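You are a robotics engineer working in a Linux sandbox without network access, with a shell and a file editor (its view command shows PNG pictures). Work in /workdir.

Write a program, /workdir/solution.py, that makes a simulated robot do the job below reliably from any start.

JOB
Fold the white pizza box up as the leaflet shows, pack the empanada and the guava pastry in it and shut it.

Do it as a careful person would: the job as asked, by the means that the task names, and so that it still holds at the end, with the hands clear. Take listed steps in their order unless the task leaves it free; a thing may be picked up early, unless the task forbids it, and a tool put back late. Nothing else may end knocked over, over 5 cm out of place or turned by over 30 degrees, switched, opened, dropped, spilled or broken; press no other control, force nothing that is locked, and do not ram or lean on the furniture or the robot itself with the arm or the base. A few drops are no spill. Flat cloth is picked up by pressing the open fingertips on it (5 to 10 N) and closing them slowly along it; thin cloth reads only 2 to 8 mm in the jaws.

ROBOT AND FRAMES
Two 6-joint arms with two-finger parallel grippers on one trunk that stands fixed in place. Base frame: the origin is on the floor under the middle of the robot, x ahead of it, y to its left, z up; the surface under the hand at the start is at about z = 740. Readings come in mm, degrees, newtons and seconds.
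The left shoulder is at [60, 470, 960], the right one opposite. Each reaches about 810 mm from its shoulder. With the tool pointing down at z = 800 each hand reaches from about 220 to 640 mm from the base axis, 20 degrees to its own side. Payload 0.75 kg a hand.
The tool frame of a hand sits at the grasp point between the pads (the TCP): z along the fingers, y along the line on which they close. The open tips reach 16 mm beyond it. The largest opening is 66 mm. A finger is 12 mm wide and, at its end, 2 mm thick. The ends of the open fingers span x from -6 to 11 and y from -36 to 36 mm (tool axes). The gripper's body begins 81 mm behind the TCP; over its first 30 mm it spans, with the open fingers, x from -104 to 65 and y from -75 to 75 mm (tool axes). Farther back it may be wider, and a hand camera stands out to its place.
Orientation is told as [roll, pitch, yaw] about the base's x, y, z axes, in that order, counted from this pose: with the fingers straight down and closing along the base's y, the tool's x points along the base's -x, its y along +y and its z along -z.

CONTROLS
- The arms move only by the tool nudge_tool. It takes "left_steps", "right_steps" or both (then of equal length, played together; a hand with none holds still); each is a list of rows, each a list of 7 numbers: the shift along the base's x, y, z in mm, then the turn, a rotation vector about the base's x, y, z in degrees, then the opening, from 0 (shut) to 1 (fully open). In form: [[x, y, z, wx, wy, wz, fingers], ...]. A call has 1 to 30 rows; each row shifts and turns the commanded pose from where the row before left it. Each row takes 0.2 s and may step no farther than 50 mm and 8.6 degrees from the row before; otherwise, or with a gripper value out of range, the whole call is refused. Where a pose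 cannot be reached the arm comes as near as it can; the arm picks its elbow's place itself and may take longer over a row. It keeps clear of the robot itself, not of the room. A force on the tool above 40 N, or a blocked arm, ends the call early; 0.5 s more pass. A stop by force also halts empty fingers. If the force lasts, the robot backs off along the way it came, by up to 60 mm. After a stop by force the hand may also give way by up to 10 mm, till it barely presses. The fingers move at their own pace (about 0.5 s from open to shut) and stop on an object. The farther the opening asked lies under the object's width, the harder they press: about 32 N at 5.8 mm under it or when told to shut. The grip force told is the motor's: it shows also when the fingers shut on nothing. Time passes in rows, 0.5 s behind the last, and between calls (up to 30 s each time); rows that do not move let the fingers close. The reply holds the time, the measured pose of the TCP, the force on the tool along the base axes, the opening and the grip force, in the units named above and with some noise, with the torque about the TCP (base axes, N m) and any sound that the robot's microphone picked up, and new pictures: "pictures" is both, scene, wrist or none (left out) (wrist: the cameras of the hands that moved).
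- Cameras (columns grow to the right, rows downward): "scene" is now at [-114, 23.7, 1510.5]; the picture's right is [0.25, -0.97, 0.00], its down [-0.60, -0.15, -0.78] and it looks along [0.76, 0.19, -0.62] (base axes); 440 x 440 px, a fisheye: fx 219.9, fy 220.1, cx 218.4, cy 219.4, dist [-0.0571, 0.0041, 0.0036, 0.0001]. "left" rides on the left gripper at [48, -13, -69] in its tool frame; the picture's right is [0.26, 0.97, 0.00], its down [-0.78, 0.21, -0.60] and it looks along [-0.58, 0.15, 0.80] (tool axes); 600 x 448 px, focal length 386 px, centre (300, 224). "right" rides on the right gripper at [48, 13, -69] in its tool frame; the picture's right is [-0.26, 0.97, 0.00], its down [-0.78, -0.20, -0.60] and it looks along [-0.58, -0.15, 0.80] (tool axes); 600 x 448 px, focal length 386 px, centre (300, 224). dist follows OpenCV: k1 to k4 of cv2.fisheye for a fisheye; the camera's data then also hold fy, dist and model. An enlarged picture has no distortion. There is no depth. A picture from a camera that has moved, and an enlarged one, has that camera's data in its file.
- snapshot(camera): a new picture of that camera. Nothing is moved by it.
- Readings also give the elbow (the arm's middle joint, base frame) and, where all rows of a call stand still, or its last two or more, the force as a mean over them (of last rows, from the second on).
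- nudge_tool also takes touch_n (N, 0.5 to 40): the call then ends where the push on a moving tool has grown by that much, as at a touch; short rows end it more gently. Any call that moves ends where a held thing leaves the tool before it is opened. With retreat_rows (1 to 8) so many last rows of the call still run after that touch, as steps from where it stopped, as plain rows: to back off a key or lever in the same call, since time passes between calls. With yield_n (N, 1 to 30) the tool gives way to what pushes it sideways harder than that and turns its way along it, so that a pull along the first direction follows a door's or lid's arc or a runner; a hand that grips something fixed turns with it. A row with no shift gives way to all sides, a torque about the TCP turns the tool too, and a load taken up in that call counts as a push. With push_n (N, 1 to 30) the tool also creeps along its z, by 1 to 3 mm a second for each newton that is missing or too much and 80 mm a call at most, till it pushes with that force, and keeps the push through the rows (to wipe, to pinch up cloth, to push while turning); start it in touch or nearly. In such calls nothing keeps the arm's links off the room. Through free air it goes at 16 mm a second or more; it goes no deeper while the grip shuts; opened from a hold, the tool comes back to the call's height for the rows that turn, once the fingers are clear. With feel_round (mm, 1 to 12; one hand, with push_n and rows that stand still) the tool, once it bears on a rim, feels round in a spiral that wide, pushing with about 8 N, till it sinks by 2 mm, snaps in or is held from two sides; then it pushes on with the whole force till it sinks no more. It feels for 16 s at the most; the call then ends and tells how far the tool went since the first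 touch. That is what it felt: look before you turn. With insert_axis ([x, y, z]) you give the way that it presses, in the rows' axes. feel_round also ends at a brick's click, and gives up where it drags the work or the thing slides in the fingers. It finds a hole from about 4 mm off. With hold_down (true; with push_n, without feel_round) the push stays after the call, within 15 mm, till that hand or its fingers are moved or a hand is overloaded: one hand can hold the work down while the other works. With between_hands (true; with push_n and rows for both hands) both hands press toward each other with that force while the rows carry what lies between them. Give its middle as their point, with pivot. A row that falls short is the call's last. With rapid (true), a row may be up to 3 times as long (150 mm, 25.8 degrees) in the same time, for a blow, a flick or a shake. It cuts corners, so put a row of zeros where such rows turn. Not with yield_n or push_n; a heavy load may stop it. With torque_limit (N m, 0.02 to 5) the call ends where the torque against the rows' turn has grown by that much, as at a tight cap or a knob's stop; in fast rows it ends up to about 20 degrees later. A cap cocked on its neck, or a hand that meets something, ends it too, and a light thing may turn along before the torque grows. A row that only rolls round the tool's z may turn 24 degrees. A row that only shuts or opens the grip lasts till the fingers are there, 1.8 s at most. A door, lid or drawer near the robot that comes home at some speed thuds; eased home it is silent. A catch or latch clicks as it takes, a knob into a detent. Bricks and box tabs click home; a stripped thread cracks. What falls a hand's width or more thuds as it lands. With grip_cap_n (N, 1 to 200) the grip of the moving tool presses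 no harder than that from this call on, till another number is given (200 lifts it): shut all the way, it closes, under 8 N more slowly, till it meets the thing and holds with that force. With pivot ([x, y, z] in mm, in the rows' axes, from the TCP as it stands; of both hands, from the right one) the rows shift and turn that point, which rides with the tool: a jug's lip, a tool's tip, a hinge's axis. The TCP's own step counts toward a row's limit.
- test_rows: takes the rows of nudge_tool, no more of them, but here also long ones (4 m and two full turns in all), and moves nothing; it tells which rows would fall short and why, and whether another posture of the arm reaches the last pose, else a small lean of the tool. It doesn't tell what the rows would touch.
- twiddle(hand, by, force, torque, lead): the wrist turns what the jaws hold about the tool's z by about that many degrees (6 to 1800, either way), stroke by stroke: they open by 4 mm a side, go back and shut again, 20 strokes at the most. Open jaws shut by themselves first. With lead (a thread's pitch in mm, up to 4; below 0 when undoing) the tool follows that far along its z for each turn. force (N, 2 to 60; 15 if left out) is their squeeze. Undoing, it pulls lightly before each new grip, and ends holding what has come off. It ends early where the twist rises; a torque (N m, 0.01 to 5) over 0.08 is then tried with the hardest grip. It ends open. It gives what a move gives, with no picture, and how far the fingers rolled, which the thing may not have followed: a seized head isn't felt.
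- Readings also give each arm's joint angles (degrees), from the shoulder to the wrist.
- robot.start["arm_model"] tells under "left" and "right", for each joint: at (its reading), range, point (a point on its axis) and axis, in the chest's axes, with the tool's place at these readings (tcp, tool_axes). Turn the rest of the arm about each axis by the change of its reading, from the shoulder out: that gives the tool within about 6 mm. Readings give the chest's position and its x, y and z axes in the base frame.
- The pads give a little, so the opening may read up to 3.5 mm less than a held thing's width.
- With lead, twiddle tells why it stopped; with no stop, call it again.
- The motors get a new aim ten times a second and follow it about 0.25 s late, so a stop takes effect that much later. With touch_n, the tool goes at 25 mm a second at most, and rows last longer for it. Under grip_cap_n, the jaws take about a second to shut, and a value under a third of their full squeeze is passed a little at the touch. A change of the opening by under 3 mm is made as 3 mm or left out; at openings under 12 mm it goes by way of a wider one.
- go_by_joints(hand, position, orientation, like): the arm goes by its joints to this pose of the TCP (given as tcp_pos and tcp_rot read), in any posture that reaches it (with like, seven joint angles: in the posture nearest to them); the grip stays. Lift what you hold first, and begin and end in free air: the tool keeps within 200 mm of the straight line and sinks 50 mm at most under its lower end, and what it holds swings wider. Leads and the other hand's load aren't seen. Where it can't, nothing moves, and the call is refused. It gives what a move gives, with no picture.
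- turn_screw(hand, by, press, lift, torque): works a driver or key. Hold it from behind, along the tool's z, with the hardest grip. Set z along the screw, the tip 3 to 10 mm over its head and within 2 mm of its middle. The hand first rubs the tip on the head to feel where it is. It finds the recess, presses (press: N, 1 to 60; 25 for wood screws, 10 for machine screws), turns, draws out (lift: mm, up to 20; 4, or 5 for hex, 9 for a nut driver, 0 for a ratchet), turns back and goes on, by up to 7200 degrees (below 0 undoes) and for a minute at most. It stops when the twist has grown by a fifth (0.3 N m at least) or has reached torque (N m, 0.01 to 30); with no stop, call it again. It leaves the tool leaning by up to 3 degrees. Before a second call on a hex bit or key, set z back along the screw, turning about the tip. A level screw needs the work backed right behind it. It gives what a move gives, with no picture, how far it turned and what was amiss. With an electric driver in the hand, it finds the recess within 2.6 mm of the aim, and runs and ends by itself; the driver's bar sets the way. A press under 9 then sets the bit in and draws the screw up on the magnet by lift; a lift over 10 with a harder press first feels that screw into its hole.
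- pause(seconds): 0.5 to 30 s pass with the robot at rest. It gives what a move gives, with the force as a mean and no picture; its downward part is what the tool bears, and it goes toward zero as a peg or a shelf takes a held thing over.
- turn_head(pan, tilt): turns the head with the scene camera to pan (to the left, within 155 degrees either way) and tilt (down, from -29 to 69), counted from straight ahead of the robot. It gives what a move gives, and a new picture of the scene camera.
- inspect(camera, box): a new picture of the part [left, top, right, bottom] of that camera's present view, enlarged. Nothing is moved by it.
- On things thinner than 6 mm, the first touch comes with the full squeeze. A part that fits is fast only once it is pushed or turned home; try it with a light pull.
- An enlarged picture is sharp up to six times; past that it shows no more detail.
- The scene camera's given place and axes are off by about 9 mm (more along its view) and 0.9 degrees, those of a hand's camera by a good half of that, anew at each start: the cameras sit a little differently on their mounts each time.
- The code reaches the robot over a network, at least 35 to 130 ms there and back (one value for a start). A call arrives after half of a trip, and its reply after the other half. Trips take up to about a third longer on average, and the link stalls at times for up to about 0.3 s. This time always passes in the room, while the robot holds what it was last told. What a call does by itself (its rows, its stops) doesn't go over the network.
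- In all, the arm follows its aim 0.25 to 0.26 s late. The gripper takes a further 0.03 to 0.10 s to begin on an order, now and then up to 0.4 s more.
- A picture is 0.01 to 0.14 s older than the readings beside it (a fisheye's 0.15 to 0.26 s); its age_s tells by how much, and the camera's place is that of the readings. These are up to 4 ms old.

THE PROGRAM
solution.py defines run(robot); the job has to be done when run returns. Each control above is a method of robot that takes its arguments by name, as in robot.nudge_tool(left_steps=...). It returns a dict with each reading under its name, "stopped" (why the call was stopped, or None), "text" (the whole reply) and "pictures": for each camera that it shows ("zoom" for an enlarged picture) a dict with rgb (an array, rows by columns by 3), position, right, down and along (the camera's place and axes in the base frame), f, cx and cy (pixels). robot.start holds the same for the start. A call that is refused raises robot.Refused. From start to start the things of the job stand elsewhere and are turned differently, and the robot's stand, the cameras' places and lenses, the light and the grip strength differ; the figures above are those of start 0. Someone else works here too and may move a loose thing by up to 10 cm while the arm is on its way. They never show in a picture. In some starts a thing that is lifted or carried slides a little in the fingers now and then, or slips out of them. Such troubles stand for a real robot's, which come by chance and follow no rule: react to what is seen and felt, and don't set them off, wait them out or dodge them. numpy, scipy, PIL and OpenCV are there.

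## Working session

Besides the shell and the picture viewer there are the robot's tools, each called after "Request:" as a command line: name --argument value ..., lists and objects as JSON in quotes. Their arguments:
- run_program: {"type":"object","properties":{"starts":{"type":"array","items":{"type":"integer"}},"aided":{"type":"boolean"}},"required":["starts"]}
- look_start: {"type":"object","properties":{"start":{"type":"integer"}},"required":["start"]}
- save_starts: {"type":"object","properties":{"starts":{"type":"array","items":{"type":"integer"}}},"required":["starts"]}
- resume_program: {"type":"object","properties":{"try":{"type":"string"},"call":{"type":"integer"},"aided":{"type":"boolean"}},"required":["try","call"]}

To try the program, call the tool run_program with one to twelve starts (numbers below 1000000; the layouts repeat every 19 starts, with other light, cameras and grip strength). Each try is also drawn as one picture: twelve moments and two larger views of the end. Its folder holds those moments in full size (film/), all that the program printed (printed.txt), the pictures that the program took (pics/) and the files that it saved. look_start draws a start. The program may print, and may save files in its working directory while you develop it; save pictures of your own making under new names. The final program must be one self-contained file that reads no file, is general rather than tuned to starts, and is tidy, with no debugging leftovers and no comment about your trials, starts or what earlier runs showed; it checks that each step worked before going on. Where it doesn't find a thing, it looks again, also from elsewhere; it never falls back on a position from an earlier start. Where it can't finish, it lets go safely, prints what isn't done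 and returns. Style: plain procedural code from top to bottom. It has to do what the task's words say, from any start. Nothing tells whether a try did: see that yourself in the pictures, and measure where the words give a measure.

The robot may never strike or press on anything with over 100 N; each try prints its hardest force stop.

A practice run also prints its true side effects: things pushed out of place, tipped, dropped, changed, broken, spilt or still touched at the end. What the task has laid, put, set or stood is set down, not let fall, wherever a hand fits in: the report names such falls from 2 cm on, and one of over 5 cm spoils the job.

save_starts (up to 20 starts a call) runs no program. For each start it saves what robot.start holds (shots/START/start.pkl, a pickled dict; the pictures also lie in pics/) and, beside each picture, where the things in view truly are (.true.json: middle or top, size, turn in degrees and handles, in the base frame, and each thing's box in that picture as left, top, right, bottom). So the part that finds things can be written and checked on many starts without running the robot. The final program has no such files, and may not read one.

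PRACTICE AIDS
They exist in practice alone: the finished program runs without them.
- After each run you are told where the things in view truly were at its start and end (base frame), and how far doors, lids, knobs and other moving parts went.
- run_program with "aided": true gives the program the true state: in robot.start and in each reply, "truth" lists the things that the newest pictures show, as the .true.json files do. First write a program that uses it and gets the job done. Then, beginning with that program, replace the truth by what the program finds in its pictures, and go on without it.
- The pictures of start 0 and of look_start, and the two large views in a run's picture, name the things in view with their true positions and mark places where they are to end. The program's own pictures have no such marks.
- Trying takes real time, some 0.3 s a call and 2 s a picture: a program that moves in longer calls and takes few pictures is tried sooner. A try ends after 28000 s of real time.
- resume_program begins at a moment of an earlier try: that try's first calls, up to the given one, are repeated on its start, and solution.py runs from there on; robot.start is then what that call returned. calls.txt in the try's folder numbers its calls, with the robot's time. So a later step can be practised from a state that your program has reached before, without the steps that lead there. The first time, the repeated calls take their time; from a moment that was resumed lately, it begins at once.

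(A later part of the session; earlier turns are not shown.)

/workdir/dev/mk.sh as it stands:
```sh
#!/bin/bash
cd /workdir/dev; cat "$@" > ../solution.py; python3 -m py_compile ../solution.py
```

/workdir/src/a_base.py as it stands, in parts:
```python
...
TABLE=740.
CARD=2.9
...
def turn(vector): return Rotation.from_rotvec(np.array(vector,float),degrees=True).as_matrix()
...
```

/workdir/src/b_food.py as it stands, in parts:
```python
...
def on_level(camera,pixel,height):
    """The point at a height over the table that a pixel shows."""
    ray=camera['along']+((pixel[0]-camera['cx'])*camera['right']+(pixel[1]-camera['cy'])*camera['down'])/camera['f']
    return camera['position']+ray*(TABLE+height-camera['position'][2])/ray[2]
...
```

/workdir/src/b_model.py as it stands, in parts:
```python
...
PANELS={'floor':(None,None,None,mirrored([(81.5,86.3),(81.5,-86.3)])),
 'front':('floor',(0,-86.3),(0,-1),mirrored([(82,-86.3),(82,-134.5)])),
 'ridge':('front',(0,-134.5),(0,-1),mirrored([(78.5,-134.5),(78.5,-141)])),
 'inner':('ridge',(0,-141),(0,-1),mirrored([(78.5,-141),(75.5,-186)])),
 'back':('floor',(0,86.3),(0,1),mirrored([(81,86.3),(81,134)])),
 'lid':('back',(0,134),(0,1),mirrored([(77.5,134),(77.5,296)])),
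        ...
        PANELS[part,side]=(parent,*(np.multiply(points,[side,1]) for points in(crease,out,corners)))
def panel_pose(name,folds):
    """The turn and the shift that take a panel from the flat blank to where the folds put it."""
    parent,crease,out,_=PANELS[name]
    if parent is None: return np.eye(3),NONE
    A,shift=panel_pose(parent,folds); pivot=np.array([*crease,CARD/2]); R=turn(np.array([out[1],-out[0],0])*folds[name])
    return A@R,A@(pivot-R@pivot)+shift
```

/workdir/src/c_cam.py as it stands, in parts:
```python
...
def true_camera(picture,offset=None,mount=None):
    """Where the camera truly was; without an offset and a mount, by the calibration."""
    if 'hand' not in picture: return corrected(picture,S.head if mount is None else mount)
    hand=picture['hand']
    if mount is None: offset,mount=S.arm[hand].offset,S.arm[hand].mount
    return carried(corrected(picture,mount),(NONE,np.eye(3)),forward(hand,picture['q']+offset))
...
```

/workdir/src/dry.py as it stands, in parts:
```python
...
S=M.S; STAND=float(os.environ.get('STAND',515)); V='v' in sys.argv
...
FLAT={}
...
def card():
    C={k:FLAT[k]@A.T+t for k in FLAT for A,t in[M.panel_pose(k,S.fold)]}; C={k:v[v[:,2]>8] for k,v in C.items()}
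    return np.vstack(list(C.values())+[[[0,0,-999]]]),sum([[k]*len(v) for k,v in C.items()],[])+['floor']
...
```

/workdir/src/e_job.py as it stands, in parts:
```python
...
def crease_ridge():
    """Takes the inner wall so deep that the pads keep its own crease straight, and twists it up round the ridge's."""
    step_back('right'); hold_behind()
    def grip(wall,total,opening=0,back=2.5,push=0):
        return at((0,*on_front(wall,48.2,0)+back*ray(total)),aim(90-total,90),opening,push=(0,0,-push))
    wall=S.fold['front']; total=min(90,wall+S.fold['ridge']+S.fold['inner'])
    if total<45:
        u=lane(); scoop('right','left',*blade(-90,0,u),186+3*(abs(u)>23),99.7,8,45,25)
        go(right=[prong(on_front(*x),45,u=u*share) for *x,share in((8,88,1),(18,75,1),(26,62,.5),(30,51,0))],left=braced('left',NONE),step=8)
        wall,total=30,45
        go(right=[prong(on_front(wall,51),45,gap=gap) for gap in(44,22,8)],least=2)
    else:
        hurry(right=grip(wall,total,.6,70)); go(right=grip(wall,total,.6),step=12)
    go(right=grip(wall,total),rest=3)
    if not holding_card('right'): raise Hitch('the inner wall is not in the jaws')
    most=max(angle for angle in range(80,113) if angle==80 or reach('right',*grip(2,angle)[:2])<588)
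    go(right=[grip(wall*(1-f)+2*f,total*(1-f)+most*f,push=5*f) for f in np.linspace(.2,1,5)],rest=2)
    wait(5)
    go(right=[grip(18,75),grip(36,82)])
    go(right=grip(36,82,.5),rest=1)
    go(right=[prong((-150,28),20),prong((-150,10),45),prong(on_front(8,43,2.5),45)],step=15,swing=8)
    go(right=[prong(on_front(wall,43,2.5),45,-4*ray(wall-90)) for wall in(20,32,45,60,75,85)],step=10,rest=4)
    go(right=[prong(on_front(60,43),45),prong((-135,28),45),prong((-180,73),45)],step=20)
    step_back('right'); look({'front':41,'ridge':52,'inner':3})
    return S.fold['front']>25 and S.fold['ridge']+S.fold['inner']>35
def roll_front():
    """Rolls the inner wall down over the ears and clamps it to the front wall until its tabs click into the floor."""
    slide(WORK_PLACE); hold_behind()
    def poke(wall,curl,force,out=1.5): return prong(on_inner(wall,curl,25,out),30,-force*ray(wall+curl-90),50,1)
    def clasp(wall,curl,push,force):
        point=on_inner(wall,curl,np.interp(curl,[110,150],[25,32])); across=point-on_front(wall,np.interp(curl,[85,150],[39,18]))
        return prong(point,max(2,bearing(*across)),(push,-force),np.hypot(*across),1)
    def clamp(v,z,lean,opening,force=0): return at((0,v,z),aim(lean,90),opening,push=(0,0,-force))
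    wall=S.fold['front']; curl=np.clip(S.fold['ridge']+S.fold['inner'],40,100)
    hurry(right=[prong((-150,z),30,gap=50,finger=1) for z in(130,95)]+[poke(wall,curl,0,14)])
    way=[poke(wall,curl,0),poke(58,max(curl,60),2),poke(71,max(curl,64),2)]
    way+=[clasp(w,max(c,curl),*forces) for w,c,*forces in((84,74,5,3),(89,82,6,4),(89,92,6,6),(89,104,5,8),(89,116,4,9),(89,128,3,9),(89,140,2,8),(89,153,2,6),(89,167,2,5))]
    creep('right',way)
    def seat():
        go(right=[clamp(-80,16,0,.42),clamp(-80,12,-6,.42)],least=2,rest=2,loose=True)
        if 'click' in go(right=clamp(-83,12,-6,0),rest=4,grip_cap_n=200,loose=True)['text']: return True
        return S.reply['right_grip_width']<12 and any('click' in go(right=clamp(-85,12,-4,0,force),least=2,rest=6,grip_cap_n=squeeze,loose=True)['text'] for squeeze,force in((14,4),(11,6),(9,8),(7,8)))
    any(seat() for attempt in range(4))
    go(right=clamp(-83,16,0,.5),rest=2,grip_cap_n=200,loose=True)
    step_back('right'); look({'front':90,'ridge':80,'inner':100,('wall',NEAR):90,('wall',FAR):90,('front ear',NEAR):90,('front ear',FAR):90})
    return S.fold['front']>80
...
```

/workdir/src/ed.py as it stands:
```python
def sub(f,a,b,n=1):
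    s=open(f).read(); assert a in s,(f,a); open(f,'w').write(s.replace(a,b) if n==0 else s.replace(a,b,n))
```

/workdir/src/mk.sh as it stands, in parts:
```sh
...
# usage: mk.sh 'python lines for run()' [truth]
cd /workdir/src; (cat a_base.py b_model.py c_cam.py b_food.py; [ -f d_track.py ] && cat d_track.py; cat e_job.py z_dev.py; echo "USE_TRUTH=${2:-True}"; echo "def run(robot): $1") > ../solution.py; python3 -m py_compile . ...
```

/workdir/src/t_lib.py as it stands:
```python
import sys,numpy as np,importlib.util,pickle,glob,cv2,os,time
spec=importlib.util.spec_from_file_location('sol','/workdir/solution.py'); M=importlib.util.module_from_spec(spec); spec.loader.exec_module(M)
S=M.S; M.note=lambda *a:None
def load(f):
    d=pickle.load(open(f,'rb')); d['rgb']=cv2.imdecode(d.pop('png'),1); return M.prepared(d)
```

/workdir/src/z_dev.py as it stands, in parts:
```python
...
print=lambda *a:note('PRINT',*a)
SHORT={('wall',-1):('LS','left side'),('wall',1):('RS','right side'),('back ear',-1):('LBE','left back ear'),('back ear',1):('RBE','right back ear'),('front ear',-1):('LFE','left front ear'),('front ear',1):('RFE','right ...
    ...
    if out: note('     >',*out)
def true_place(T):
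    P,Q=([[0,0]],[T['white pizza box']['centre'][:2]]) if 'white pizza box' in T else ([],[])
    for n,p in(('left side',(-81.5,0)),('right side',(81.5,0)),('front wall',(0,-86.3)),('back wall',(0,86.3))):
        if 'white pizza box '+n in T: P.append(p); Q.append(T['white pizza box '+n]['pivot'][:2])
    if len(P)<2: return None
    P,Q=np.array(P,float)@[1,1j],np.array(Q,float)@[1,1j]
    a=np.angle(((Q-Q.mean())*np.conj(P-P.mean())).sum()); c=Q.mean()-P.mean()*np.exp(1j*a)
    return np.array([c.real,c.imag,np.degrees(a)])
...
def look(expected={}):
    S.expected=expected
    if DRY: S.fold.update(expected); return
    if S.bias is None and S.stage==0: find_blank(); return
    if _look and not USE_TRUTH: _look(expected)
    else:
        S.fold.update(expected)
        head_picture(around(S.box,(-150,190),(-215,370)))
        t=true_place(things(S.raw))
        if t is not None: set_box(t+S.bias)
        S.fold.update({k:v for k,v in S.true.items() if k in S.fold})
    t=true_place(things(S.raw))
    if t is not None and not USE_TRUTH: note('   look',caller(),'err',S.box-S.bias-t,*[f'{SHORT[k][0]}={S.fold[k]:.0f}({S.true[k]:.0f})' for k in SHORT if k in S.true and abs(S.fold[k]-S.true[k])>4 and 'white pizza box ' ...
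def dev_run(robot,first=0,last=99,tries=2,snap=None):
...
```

View /workdir/pics/m.png

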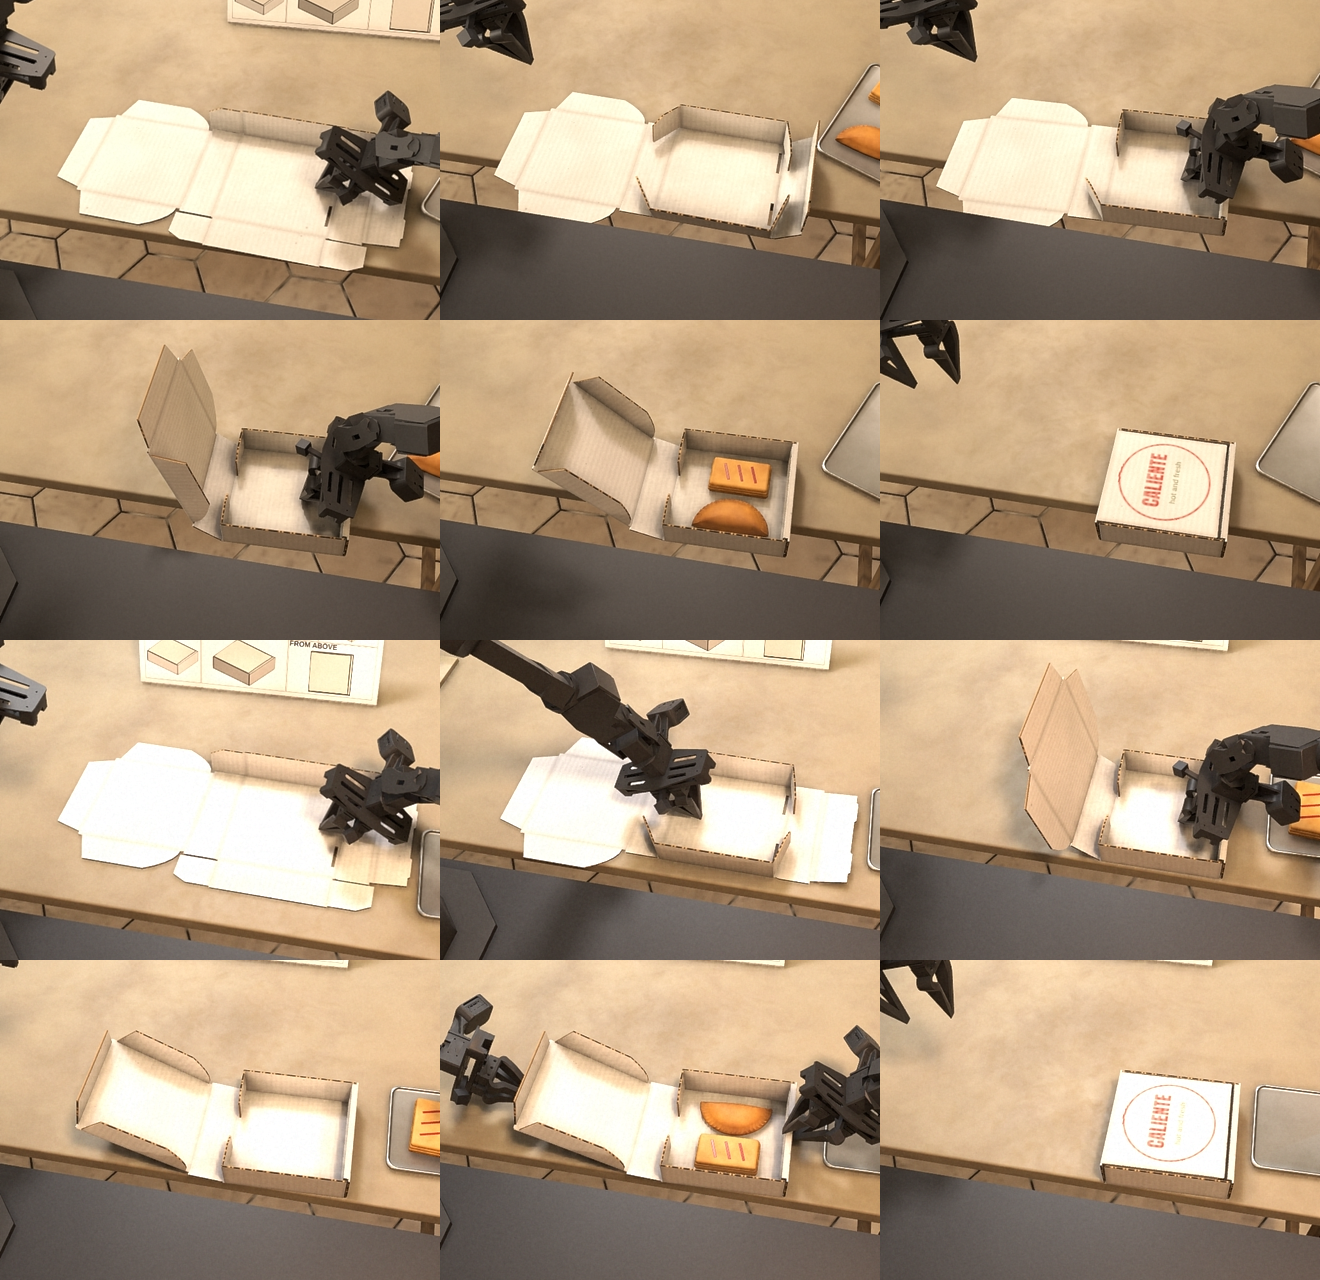

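```bash
cd /workdir/src; cat > t_1.py <<'E'
from t_lib import *
for r in('082_start14','082_start16','082_start4','082_start9','082_start1','079_start7'):
    fs=[f for f in sorted(glob.glob(f'../runs/{r}/zoom_*.pkl')) if load(f)['tag'].startswith('look')][-1:]
    d=load(fs[0]); S.head=d['head']; c=M.true_camera(d); v=d['rgb'].max(2).astype(float); out=[]
    for col in(60,220,380):
        g=cv2.GaussianBlur(v[:,col-4:col+5],(0,0),1.5).mean(1); t=g[-25]*1.25+8; row=max(i for i in range(400) if g[i]>t)
        out.append(M.on_level(c,(col,row),93)[:2].round())
    print(r,c['position'],out)
E
python3 t_1.py
cat > /tmp/x.py <<'E'
from ed import sub
f='b_model.py'
a=open(f).read(); i=a.index("def panel_pose(")
open(f,'w').write(a[:i]+'''def panel_pose(name,state):
    """The turn and the shift that take a panel from the flat blank to where it is in a state, or in many states.

    A state has the floor's x, y and yaw and the angle of each fold; the ridge's two creases bend alike.
    """
    parent,crease,out,_=PANELS[name]
    if parent is None:
        return turn(np.multiply.outer(state['yaw'],[0,0,1])),np.stack(np.broadcast_arrays(state['x'],state['y'],TABLE),-1)[...,None]
    A,shift=panel_pose(parent,state); pivot=np.c_[[*crease,CARD/2]]
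    R=turn(np.multiply.outer(state['ridge' if name=='inner' else name],[out[1],-out[0],0]))
    return A@R,A@(pivot-R@pivot)+shift
def hangs_on(name,folds): return name is not None and (name in folds or hangs_on(PANELS[name][0],folds))
''')
f='e_job.py'
sub(f,"S.fold['ridge']+S.fold['inner']","2*S.fold['ridge']",0)
sub(f,"{'front':41,'ridge':52,'inner':3}","{'front':41,'ridge':29}")
sub(f,"'ridge':80,'inner':100,","'ridge':90,")
f='z_dev.py'
sub(f,"        S.fold.update({k:v for k,v in S.true.items() if k in S.fold})\n","        S.fold.update(true_folds(S.true))\n")
sub(f,"def true_place(T):","def true_folds(t): return {k:(t['ridge']+t.get('inner',0))/2 if k=='ridge' else v for k,v in t.items() if k in PANELS and k!='inner'}\ndef true_place(T):")
sub(f,"*[f'{SHORT[k][0]}={S.fold[k]:.0f}({S.true[k]:.0f})' for k in SHORT if k in S.true and abs(S.fold[k]-S.true[k])>4 and","*[f'{SHORT[k][0]}={S.fold[k]:.0f}({v:.0f})' for k,v in true_folds(S.true).items() if abs(S.fold[k]-v)>5 and")
sub('dry.py',"C={k:FLAT[k]@A.T+t for k in FLAT for A,t in[M.panel_pose(k,S.fold)]}","C={k:FLAT[k]@A.T+t.T-[0,0,740] for k in FLAT for A,t in[M.panel_pose(k,{**S.fold,'x':0,'y':0,'yaw':0})]}")
E
PYTHONPATH=.:$PYTHONPATH python3 /tmp/x.py
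```

```text
082_start14 [-128.2   13.8 1491.6] [array([181., 335.]), array([181., 132.]), array([183., -60.])]
082_start16 [-126.1   12.5 1479. ] [array([174., 322.]), array([200., 128.]), array([198., -67.])]
082_start4 [-128.9   10.5 1490. ] [array([180., 345.]), array([180., 139.]), array([179., -55.])]
082_start9 [-140.4   15.6 1489.4] [array([ 46., 288.]), array([174., 134.]), array([174., -61.])]
082_start1 [-135.3   13.6 1484.1] [array([176., 377.]), array([172., 180.]), array([173.,  -5.])]
079_start7 [-130.3   10.4 1484.7] [array([170., 340.]), array([172., 136.]), array([174., -59.])]
```

```bash
cd /workdir/src && ls -la && wc -l *.py && cat mk.sh && cat a_base.py
```

```text
total 108
drwxr-xr-x 2 agent agent  4096 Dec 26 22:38 .
drwxr-xr-x 9 agent agent  4096 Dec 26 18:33 ..
-rw-r--r-- 1 agent agent 10785 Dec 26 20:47 a_base.py
-rw-r--r-- 1 agent agent  2813 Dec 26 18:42 b_food.py
-rw-r--r-- 1 agent agent  2569 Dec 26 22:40 b_model.py
-rw-r--r-- 1 agent agent 12291 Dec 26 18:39 c_cam.py
-rw-r--r-- 1 agent agent  6742 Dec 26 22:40 dry.py
-rw-r--r-- 1 agent agent 27516 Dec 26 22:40 e_job.py
-rw-r--r-- 1 agent agent   127 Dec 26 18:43 ed.py
-rwxr-xr-x 1 agent agent   294 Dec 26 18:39 mk.sh
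-rw-r--r-- 1 agent agent   555 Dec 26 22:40 t_1.py
-rw-r--r-- 1 agent agent  1465 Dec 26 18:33 t_food.py
-rw-r--r-- 1 agent agent   340 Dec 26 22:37 t_lib.py
-rw-r--r-- 1 agent agent  6986 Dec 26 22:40 z_dev.py
  185 a_base.py
   45 b_food.py
   31 b_model.py
  175 c_cam.py
   94 dry.py
  440 e_job.py
    2 ed.py
    8 t_1.py
   23 t_food.py
    5 t_lib.py
   99 z_dev.py
 1107 total
#!/bin/bash
# usage: mk.sh 'python lines for run()' [truth]
cd /workdir/src; (cat a_base.py b_model.py c_cam.py b_food.py; [ -f d_track.py ] && cat d_track.py; cat e_job.py z_dev.py; echo "USE_TRUTH=${2:-True}"; echo "def run(robot): $1") > ../solution.py; python3 -m py_compile ../solution.py
"""Folds a pizza box from its flat blank, packs an empanada and a guava pastry in it and shuts it.

Lengths are in mm, angles in degrees, forces in N. Places on the box are (u, v, z): from the middle of its
floor, u runs away from the robot, v toward the lid and z up from the table.
"""
from collections import namedtuple
from types import SimpleNamespace
import cv2
import numpy as np
from scipy.ndimage import map_coordinates
from scipy.optimize import least_squares
from scipy.spatial.transform import Rotation
'# What the program has learnt so far: the arms, the cameras, the place of the box and its folds.'
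S=SimpleNamespace()
class Hitch(Exception):
    """A move was stopped, or something is not as the step needs it."""
'## Geometry and the arms'
TABLE=740.
CARD=2.9
SIDE={'left':-1.,'right':1.}
DOWN=np.diag([-1.,1,-1])
NONE=np.zeros(3)
JOINT_RANGE=np.array([[-174,-103,14,-174,-104,-174],[174,69.6,177,174,125.5,174]])
JOINT_STIFFNESS=np.array([170,210,450,75,190,17])*1e3
def turn(vector): return Rotation.from_rotvec(np.array(vector,float),degrees=True).as_matrix()
def turn_vector(matrix): return Rotation.from_matrix(matrix).as_rotvec(degrees=True)
def cos_sin(angle): return np.cos(np.radians(angle)),np.sin(np.radians(angle))
def rx(angle):
    c,s=cos_sin(angle); return np.array([[1,0,0],[0,c,-s],[0,s,c]])
def ry(angle):
    c,s=cos_sin(angle); return np.array([[c,0,s],[0,1,0],[-s,0,c]])
def rz(angle):
    c,s=cos_sin(angle); return np.array([[c,-s,0],[s,c,0],[0,0,1]])
def bearing(x,y): return np.degrees(np.arctan2(y,x))
def shoulder(hand): return np.array([60,-470*SIDE[hand],960])
def chain(hand,q):
    """The points and axes of the six joints at the angles q, and the tool's place and axes."""
    s=SIDE[hand]; root=shoulder(hand)
    waist=rz(s*q[0]); upper=waist@ry(q[1]); elbow=root+upper@[60,0,300]
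    fore=upper@ry(q[2]); wrist=elbow+300*fore[:,2]
    rolled=fore@rz(s*q[3]); tool=rolled@ry(q[4])@rz(s*q[5])
    axes=[s*waist[:,2],waist[:,1],waist[:,1],s*fore[:,2],rolled[:,1],s*tool[:,2]]
    return [root,root,elbow,wrist,wrist,wrist],axes,wrist+200*tool[:,2],tool
def forward(hand,q): return chain(hand,q)[2:]
def jacobian(hand,q):
    points,axes,p,_=chain(hand,q)
    return np.vstack([np.cross(axes,p-np.array(points)).T,np.transpose(axes)])
def inverse(hand,p,R):
    """The joint angles for a pose of the tool, elbow up."""
    s=SIDE[hand]; wrist=p-200*R[:,2]-shoulder(hand)
    span=min(np.linalg.norm(wrist),605.9); upper=np.hypot(60,300); crook=bearing(300,60)
    q1=bearing(*wrist[:2])
    q2=bearing(wrist[2],np.hypot(*wrist[:2]))-np.degrees(np.arccos((upper**2+span**2-300**2)/(2*upper*span)))-crook
    q3=180+crook-np.degrees(np.arccos((upper**2+300**2-span**2)/(600*upper)))
    M=(rz(q1)@ry(q2+q3)).T@R
    return np.array([s*q1,q2,q3,s*bearing(M[0,2],M[1,2]),np.degrees(np.arccos(np.clip(M[2,2],-1,1))),s*bearing(-M[2,0],M[2,1])])
def reach(hand,p,R):
    """How far the wrist is from the shoulder; the arm is stretched out at 606."""
    return np.linalg.norm(p-200*R[:,2]-shoulder(hand))
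def trail(hand,q,heading):
    """By how much each joint stays behind its command, from weight and from friction against its heading."""
    lever=jacobian(hand,q)[2]
    sag=lever*[0,.00165,.0012,.002,.002,0]-[0,.5,0,0,0,0]
    return sag+(abs(lever)*[0,.0011,0,0,0,0]+[.18,.63,.42,.25,.3,.22])*heading
'## Moving'
'# A pose of the TCP, the opening, the force to press with, and the point of the tool that goes straight there.'
Goal=namedtuple('Goal','p R grip push point')
def read_pose(reply,hand):
    angles=Rotation.from_euler('xyz',reply[hand+'_tcp_rot'],degrees=True)
    return np.array(reply[hand+'_tcp_pos'],float),angles.as_matrix()@DOWN
def call(name,**arguments):
    """Uses a control of the robot and notes its readings."""
    try: reply=getattr(S.robot,name)(**arguments)
    except S.robot.Refused as refusal: raise Hitch(f'{name} was refused: {refusal}')
    if 'left_tcp_pos' in reply:
        S.reply=reply
        for hand,arm in S.arm.items(): arm.q=inverse(hand,*read_pose(reply,hand))
    return reply
def wait(seconds): call('pause',seconds=seconds)
def true_pose(hand): return forward(hand,S.arm[hand].q+S.arm[hand].offset)
def free(p,R,grip=1.): return Goal(np.array(p,float),R,grip,NONE,NONE)
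def stay(hand):
    """Makes the pose that the arm has now its goal."""
    arm=S.arm[hand]; p,R=true_pose(hand)
    arm.goal=arm.goal._replace(p=p,R=R,push=NONE)
def begin(robot):
    S.robot,S.reply,S.arm=robot,robot.start,{}
    S.head=np.zeros(6); S.fold=dict.fromkeys(PANELS,0.); S.packed={}; S.found_x=0
    for hand in SIDE:
        pose=read_pose(robot.start,hand)
        S.arm[hand]=SimpleNamespace(q=inverse(hand,*pose),offset=np.zeros(6),mount=np.zeros(6),heading=np.zeros(6),command=pose,goal=free(*pose))
def jump(hand,p,R):
    """Goes by the joints through free air; after it the commanded pose is known exactly."""
    arm=S.arm[hand]; q=inverse(hand,np.array(p,float),R)-arm.offset; command=forward(hand,q)
    angles=Rotation.from_matrix(command[1]@DOWN).as_euler('xyz',degrees=True)
    call('go_by_joints',hand=hand,position=command[0].tolist(),orientation=angles.tolist(),like=np.insert(q,2,0).tolist())
    arm.command,arm.goal=command,free(p,R,arm.goal.grip)
def in_steps(ways,step,swing,least):
    """Cuts the hands' ways into equally many goals, at most `step` mm and `swing` degrees apart."""
    fine={hand:[S.arm[hand].goal] for hand in ways}
    for i in range(max(map(len,ways.values()))):
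        legs={hand:(fine[hand][-1],way[min(i,len(way)-1)]) for hand,way in ways.items()}
        lengths=[max(np.linalg.norm(b.p-a.p+(b.R-a.R)@b.point)/step,np.linalg.norm(turn_vector(b.R@a.R.T))/swing) for a,b in legs.values()]
        count=max(least,int(np.ceil(max(lengths)-1e-6)))
        for hand,(a,b) in legs.items():
            for f in np.arange(1,count+1)/count:
                R=turn(f*turn_vector(b.R@a.R.T))@a.R
                p=(a.p+a.R@b.point)*(1-f)+(b.p+b.R@b.point)*f-R@b.point
                fine[hand].append(b._replace(p=p,R=R,push=a.push*(1-f)+b.push*f))
    return {hand:goals[1:] for hand,goals in fine.items()}
def rows_for(hand,goals):
    """The rows that take a soft arm through the goals: they lead it by its offsets, its trail and its load."""
    arm=S.arm[hand]; rows=[]
    def strained(goal): return inverse(hand,goal.p+.2*goal.push,goal.R)
    before=strained(arm.goal) if arm.goal.push.any() else arm.q+arm.offset
    for goal in goals:
        q=inverse(hand,goal.p,goal.R); pressing=goal.push.any()
        load=np.degrees(jacobian(hand,q).T@np.r_[goal.push,np.cross(goal.R@goal.point,goal.push)]/JOINT_STIFFNESS)
        if pressing and np.linalg.norm(goal.p-arm.goal.p)<.01: arm.heading=np.clip(load/.3,-1,1)
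        else: arm.heading=np.clip(arm.heading*(1 if pressing else .6)+(strained(goal)-before)/.12,-1,1)
        before,arm.goal=strained(goal),goal
        p,R=forward(hand,np.clip(q+load-arm.offset+trail(hand,before,arm.heading),*JOINT_RANGE))
        shift,twist=p-arm.command[0],turn_vector(R@arm.command[1].T)
        share=1/max(1,np.linalg.norm(shift)/49.5,np.linalg.norm(twist)/8.5)
        rows.append([*(shift*share).tolist(),*(twist*share).tolist(),float(goal.grip)])
        arm.command=(arm.command[0]+shift*share,turn(twist*share)@arm.command[1])
    return rows
def go(left=None,right=None,step=25,swing=6,least=1,rest=0,loose=False,**options):
    """Moves one hand or both to a goal, or through a list of goals, and then rests for some rows.

    With `loose` the jaws only push the card about, so that it is no hitch when they lose it.
    """
    ways={hand:way if isinstance(way,list) else [way] for hand,way in(('left',left),('right',right)) if way}
    rows={hand:rows_for(hand,goals) for hand,goals in in_steps(ways,step,swing,least).items()}
    for steps in rows.values(): steps+=[[0,0,0,0,0,0,steps[-1][6]]]*rest
    for i in range(0,max(map(len,rows.values())),30):
        reply=call('nudge_tool',**{hand+'_steps':steps[i:i+30] for hand,steps in rows.items()},**options)
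        if reply['stopped'] or 'now the measured' in reply['text'] or 'out of reach' in reply['text']:
            ends={hand:arm.goal for hand,arm in S.arm.items()}
            for hand,arm in S.arm.items():
                stay(hand)
                if 'now the measured' in reply['text']: arm.command=forward(hand,arm.q+trail(hand,arm.q,0))
            if loose and 'left the tool' in str(reply['stopped']): return go(step=8,least=2,rest=rest,loose=True,**ends,**options)
            raise Hitch(reply['stopped'] or 'a pose was out of reach')
    return reply
def lag(hand):
    """By how much the tool is short of its goal."""
    goal=S.arm[hand].goal; p,R=true_pose(hand)
    return goal.p-p+(goal.R-R)@goal.point
def creep(hand,goals):
    """Takes a hand through goals one by one, making up for what it stays behind each."""
    lead=NONE; most=np.array([4,5,10])
    for goal in goals:
        go(step=7,loose=True,**{hand:goal._replace(p=goal.p+lead)})
        lead=np.clip(.3*lead+.7*lag(hand),-most,most)
def hurry(**ways):
    """A move through free air."""
    return go(step=40,swing=7.8,**ways)
'## Goals on the box'
def set_box(place):
    """Notes where the box is: x, y and yaw."""
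    S.box=np.array(place,float); S.axes=rz(S.box[2])
def placed(place,points): return np.asarray(points,float)@rz(place[2]).T+[place[0],place[1],TABLE]
def on_box(*point): return placed(S.box,point)
def upright(lean,toward,roll):
    """Tool axes: turned by `roll` about the vertical, then the fingers leant toward a bearing."""
    return turn(rz(toward)@[0,-lean,0])@rz(roll)@DOWN
def aim(lean,toward,roll=0): return S.axes@upright(lean,toward,roll)
def tilted(u,v): return aim(np.hypot(u,v),bearing(u,v))
def at(point,R,grip=0,finger=0,push=NONE,depth=0):
    """The goal that has a fingertip (-1 or 1; 0 is between them), or what lies `depth` behind it, at a point."""
    tip=np.array([3.4,finger*33*grip,16.-depth])
    return Goal(on_box(*point)-R@tip,R,grip,S.axes@push,tip)
def tip(hand):
    """Where on the box the fingertip of the last goal has got to."""
    p,R=true_pose(hand); return S.axes.T@(p+R@S.arm[hand].goal.point-on_box(0,0,0))
def raised(hand,height):
    """The hand's goal, lifted until both fingertips are at least so high over the table."""
    goal=S.arm[hand].goal; low=min((goal.p+goal.R@[3.4,k*33*goal.grip,16])[2] for k in(-1,1))
    return goal._replace(p=goal.p+[0,0,max(0,TABLE+height-low)],push=NONE)
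def aside(hand,height=75):
    """The way up to a height and out of the head camera's view."""
    up=raised(hand,height); wrist=np.array([340,440,TABLE+max(390,height+216)] if hand=='left' else [330,-370,1110])
    R=up.R if hand=='left' else DOWN
    return [up,up._replace(p=wrist+200*R[:,2],R=R)]
```

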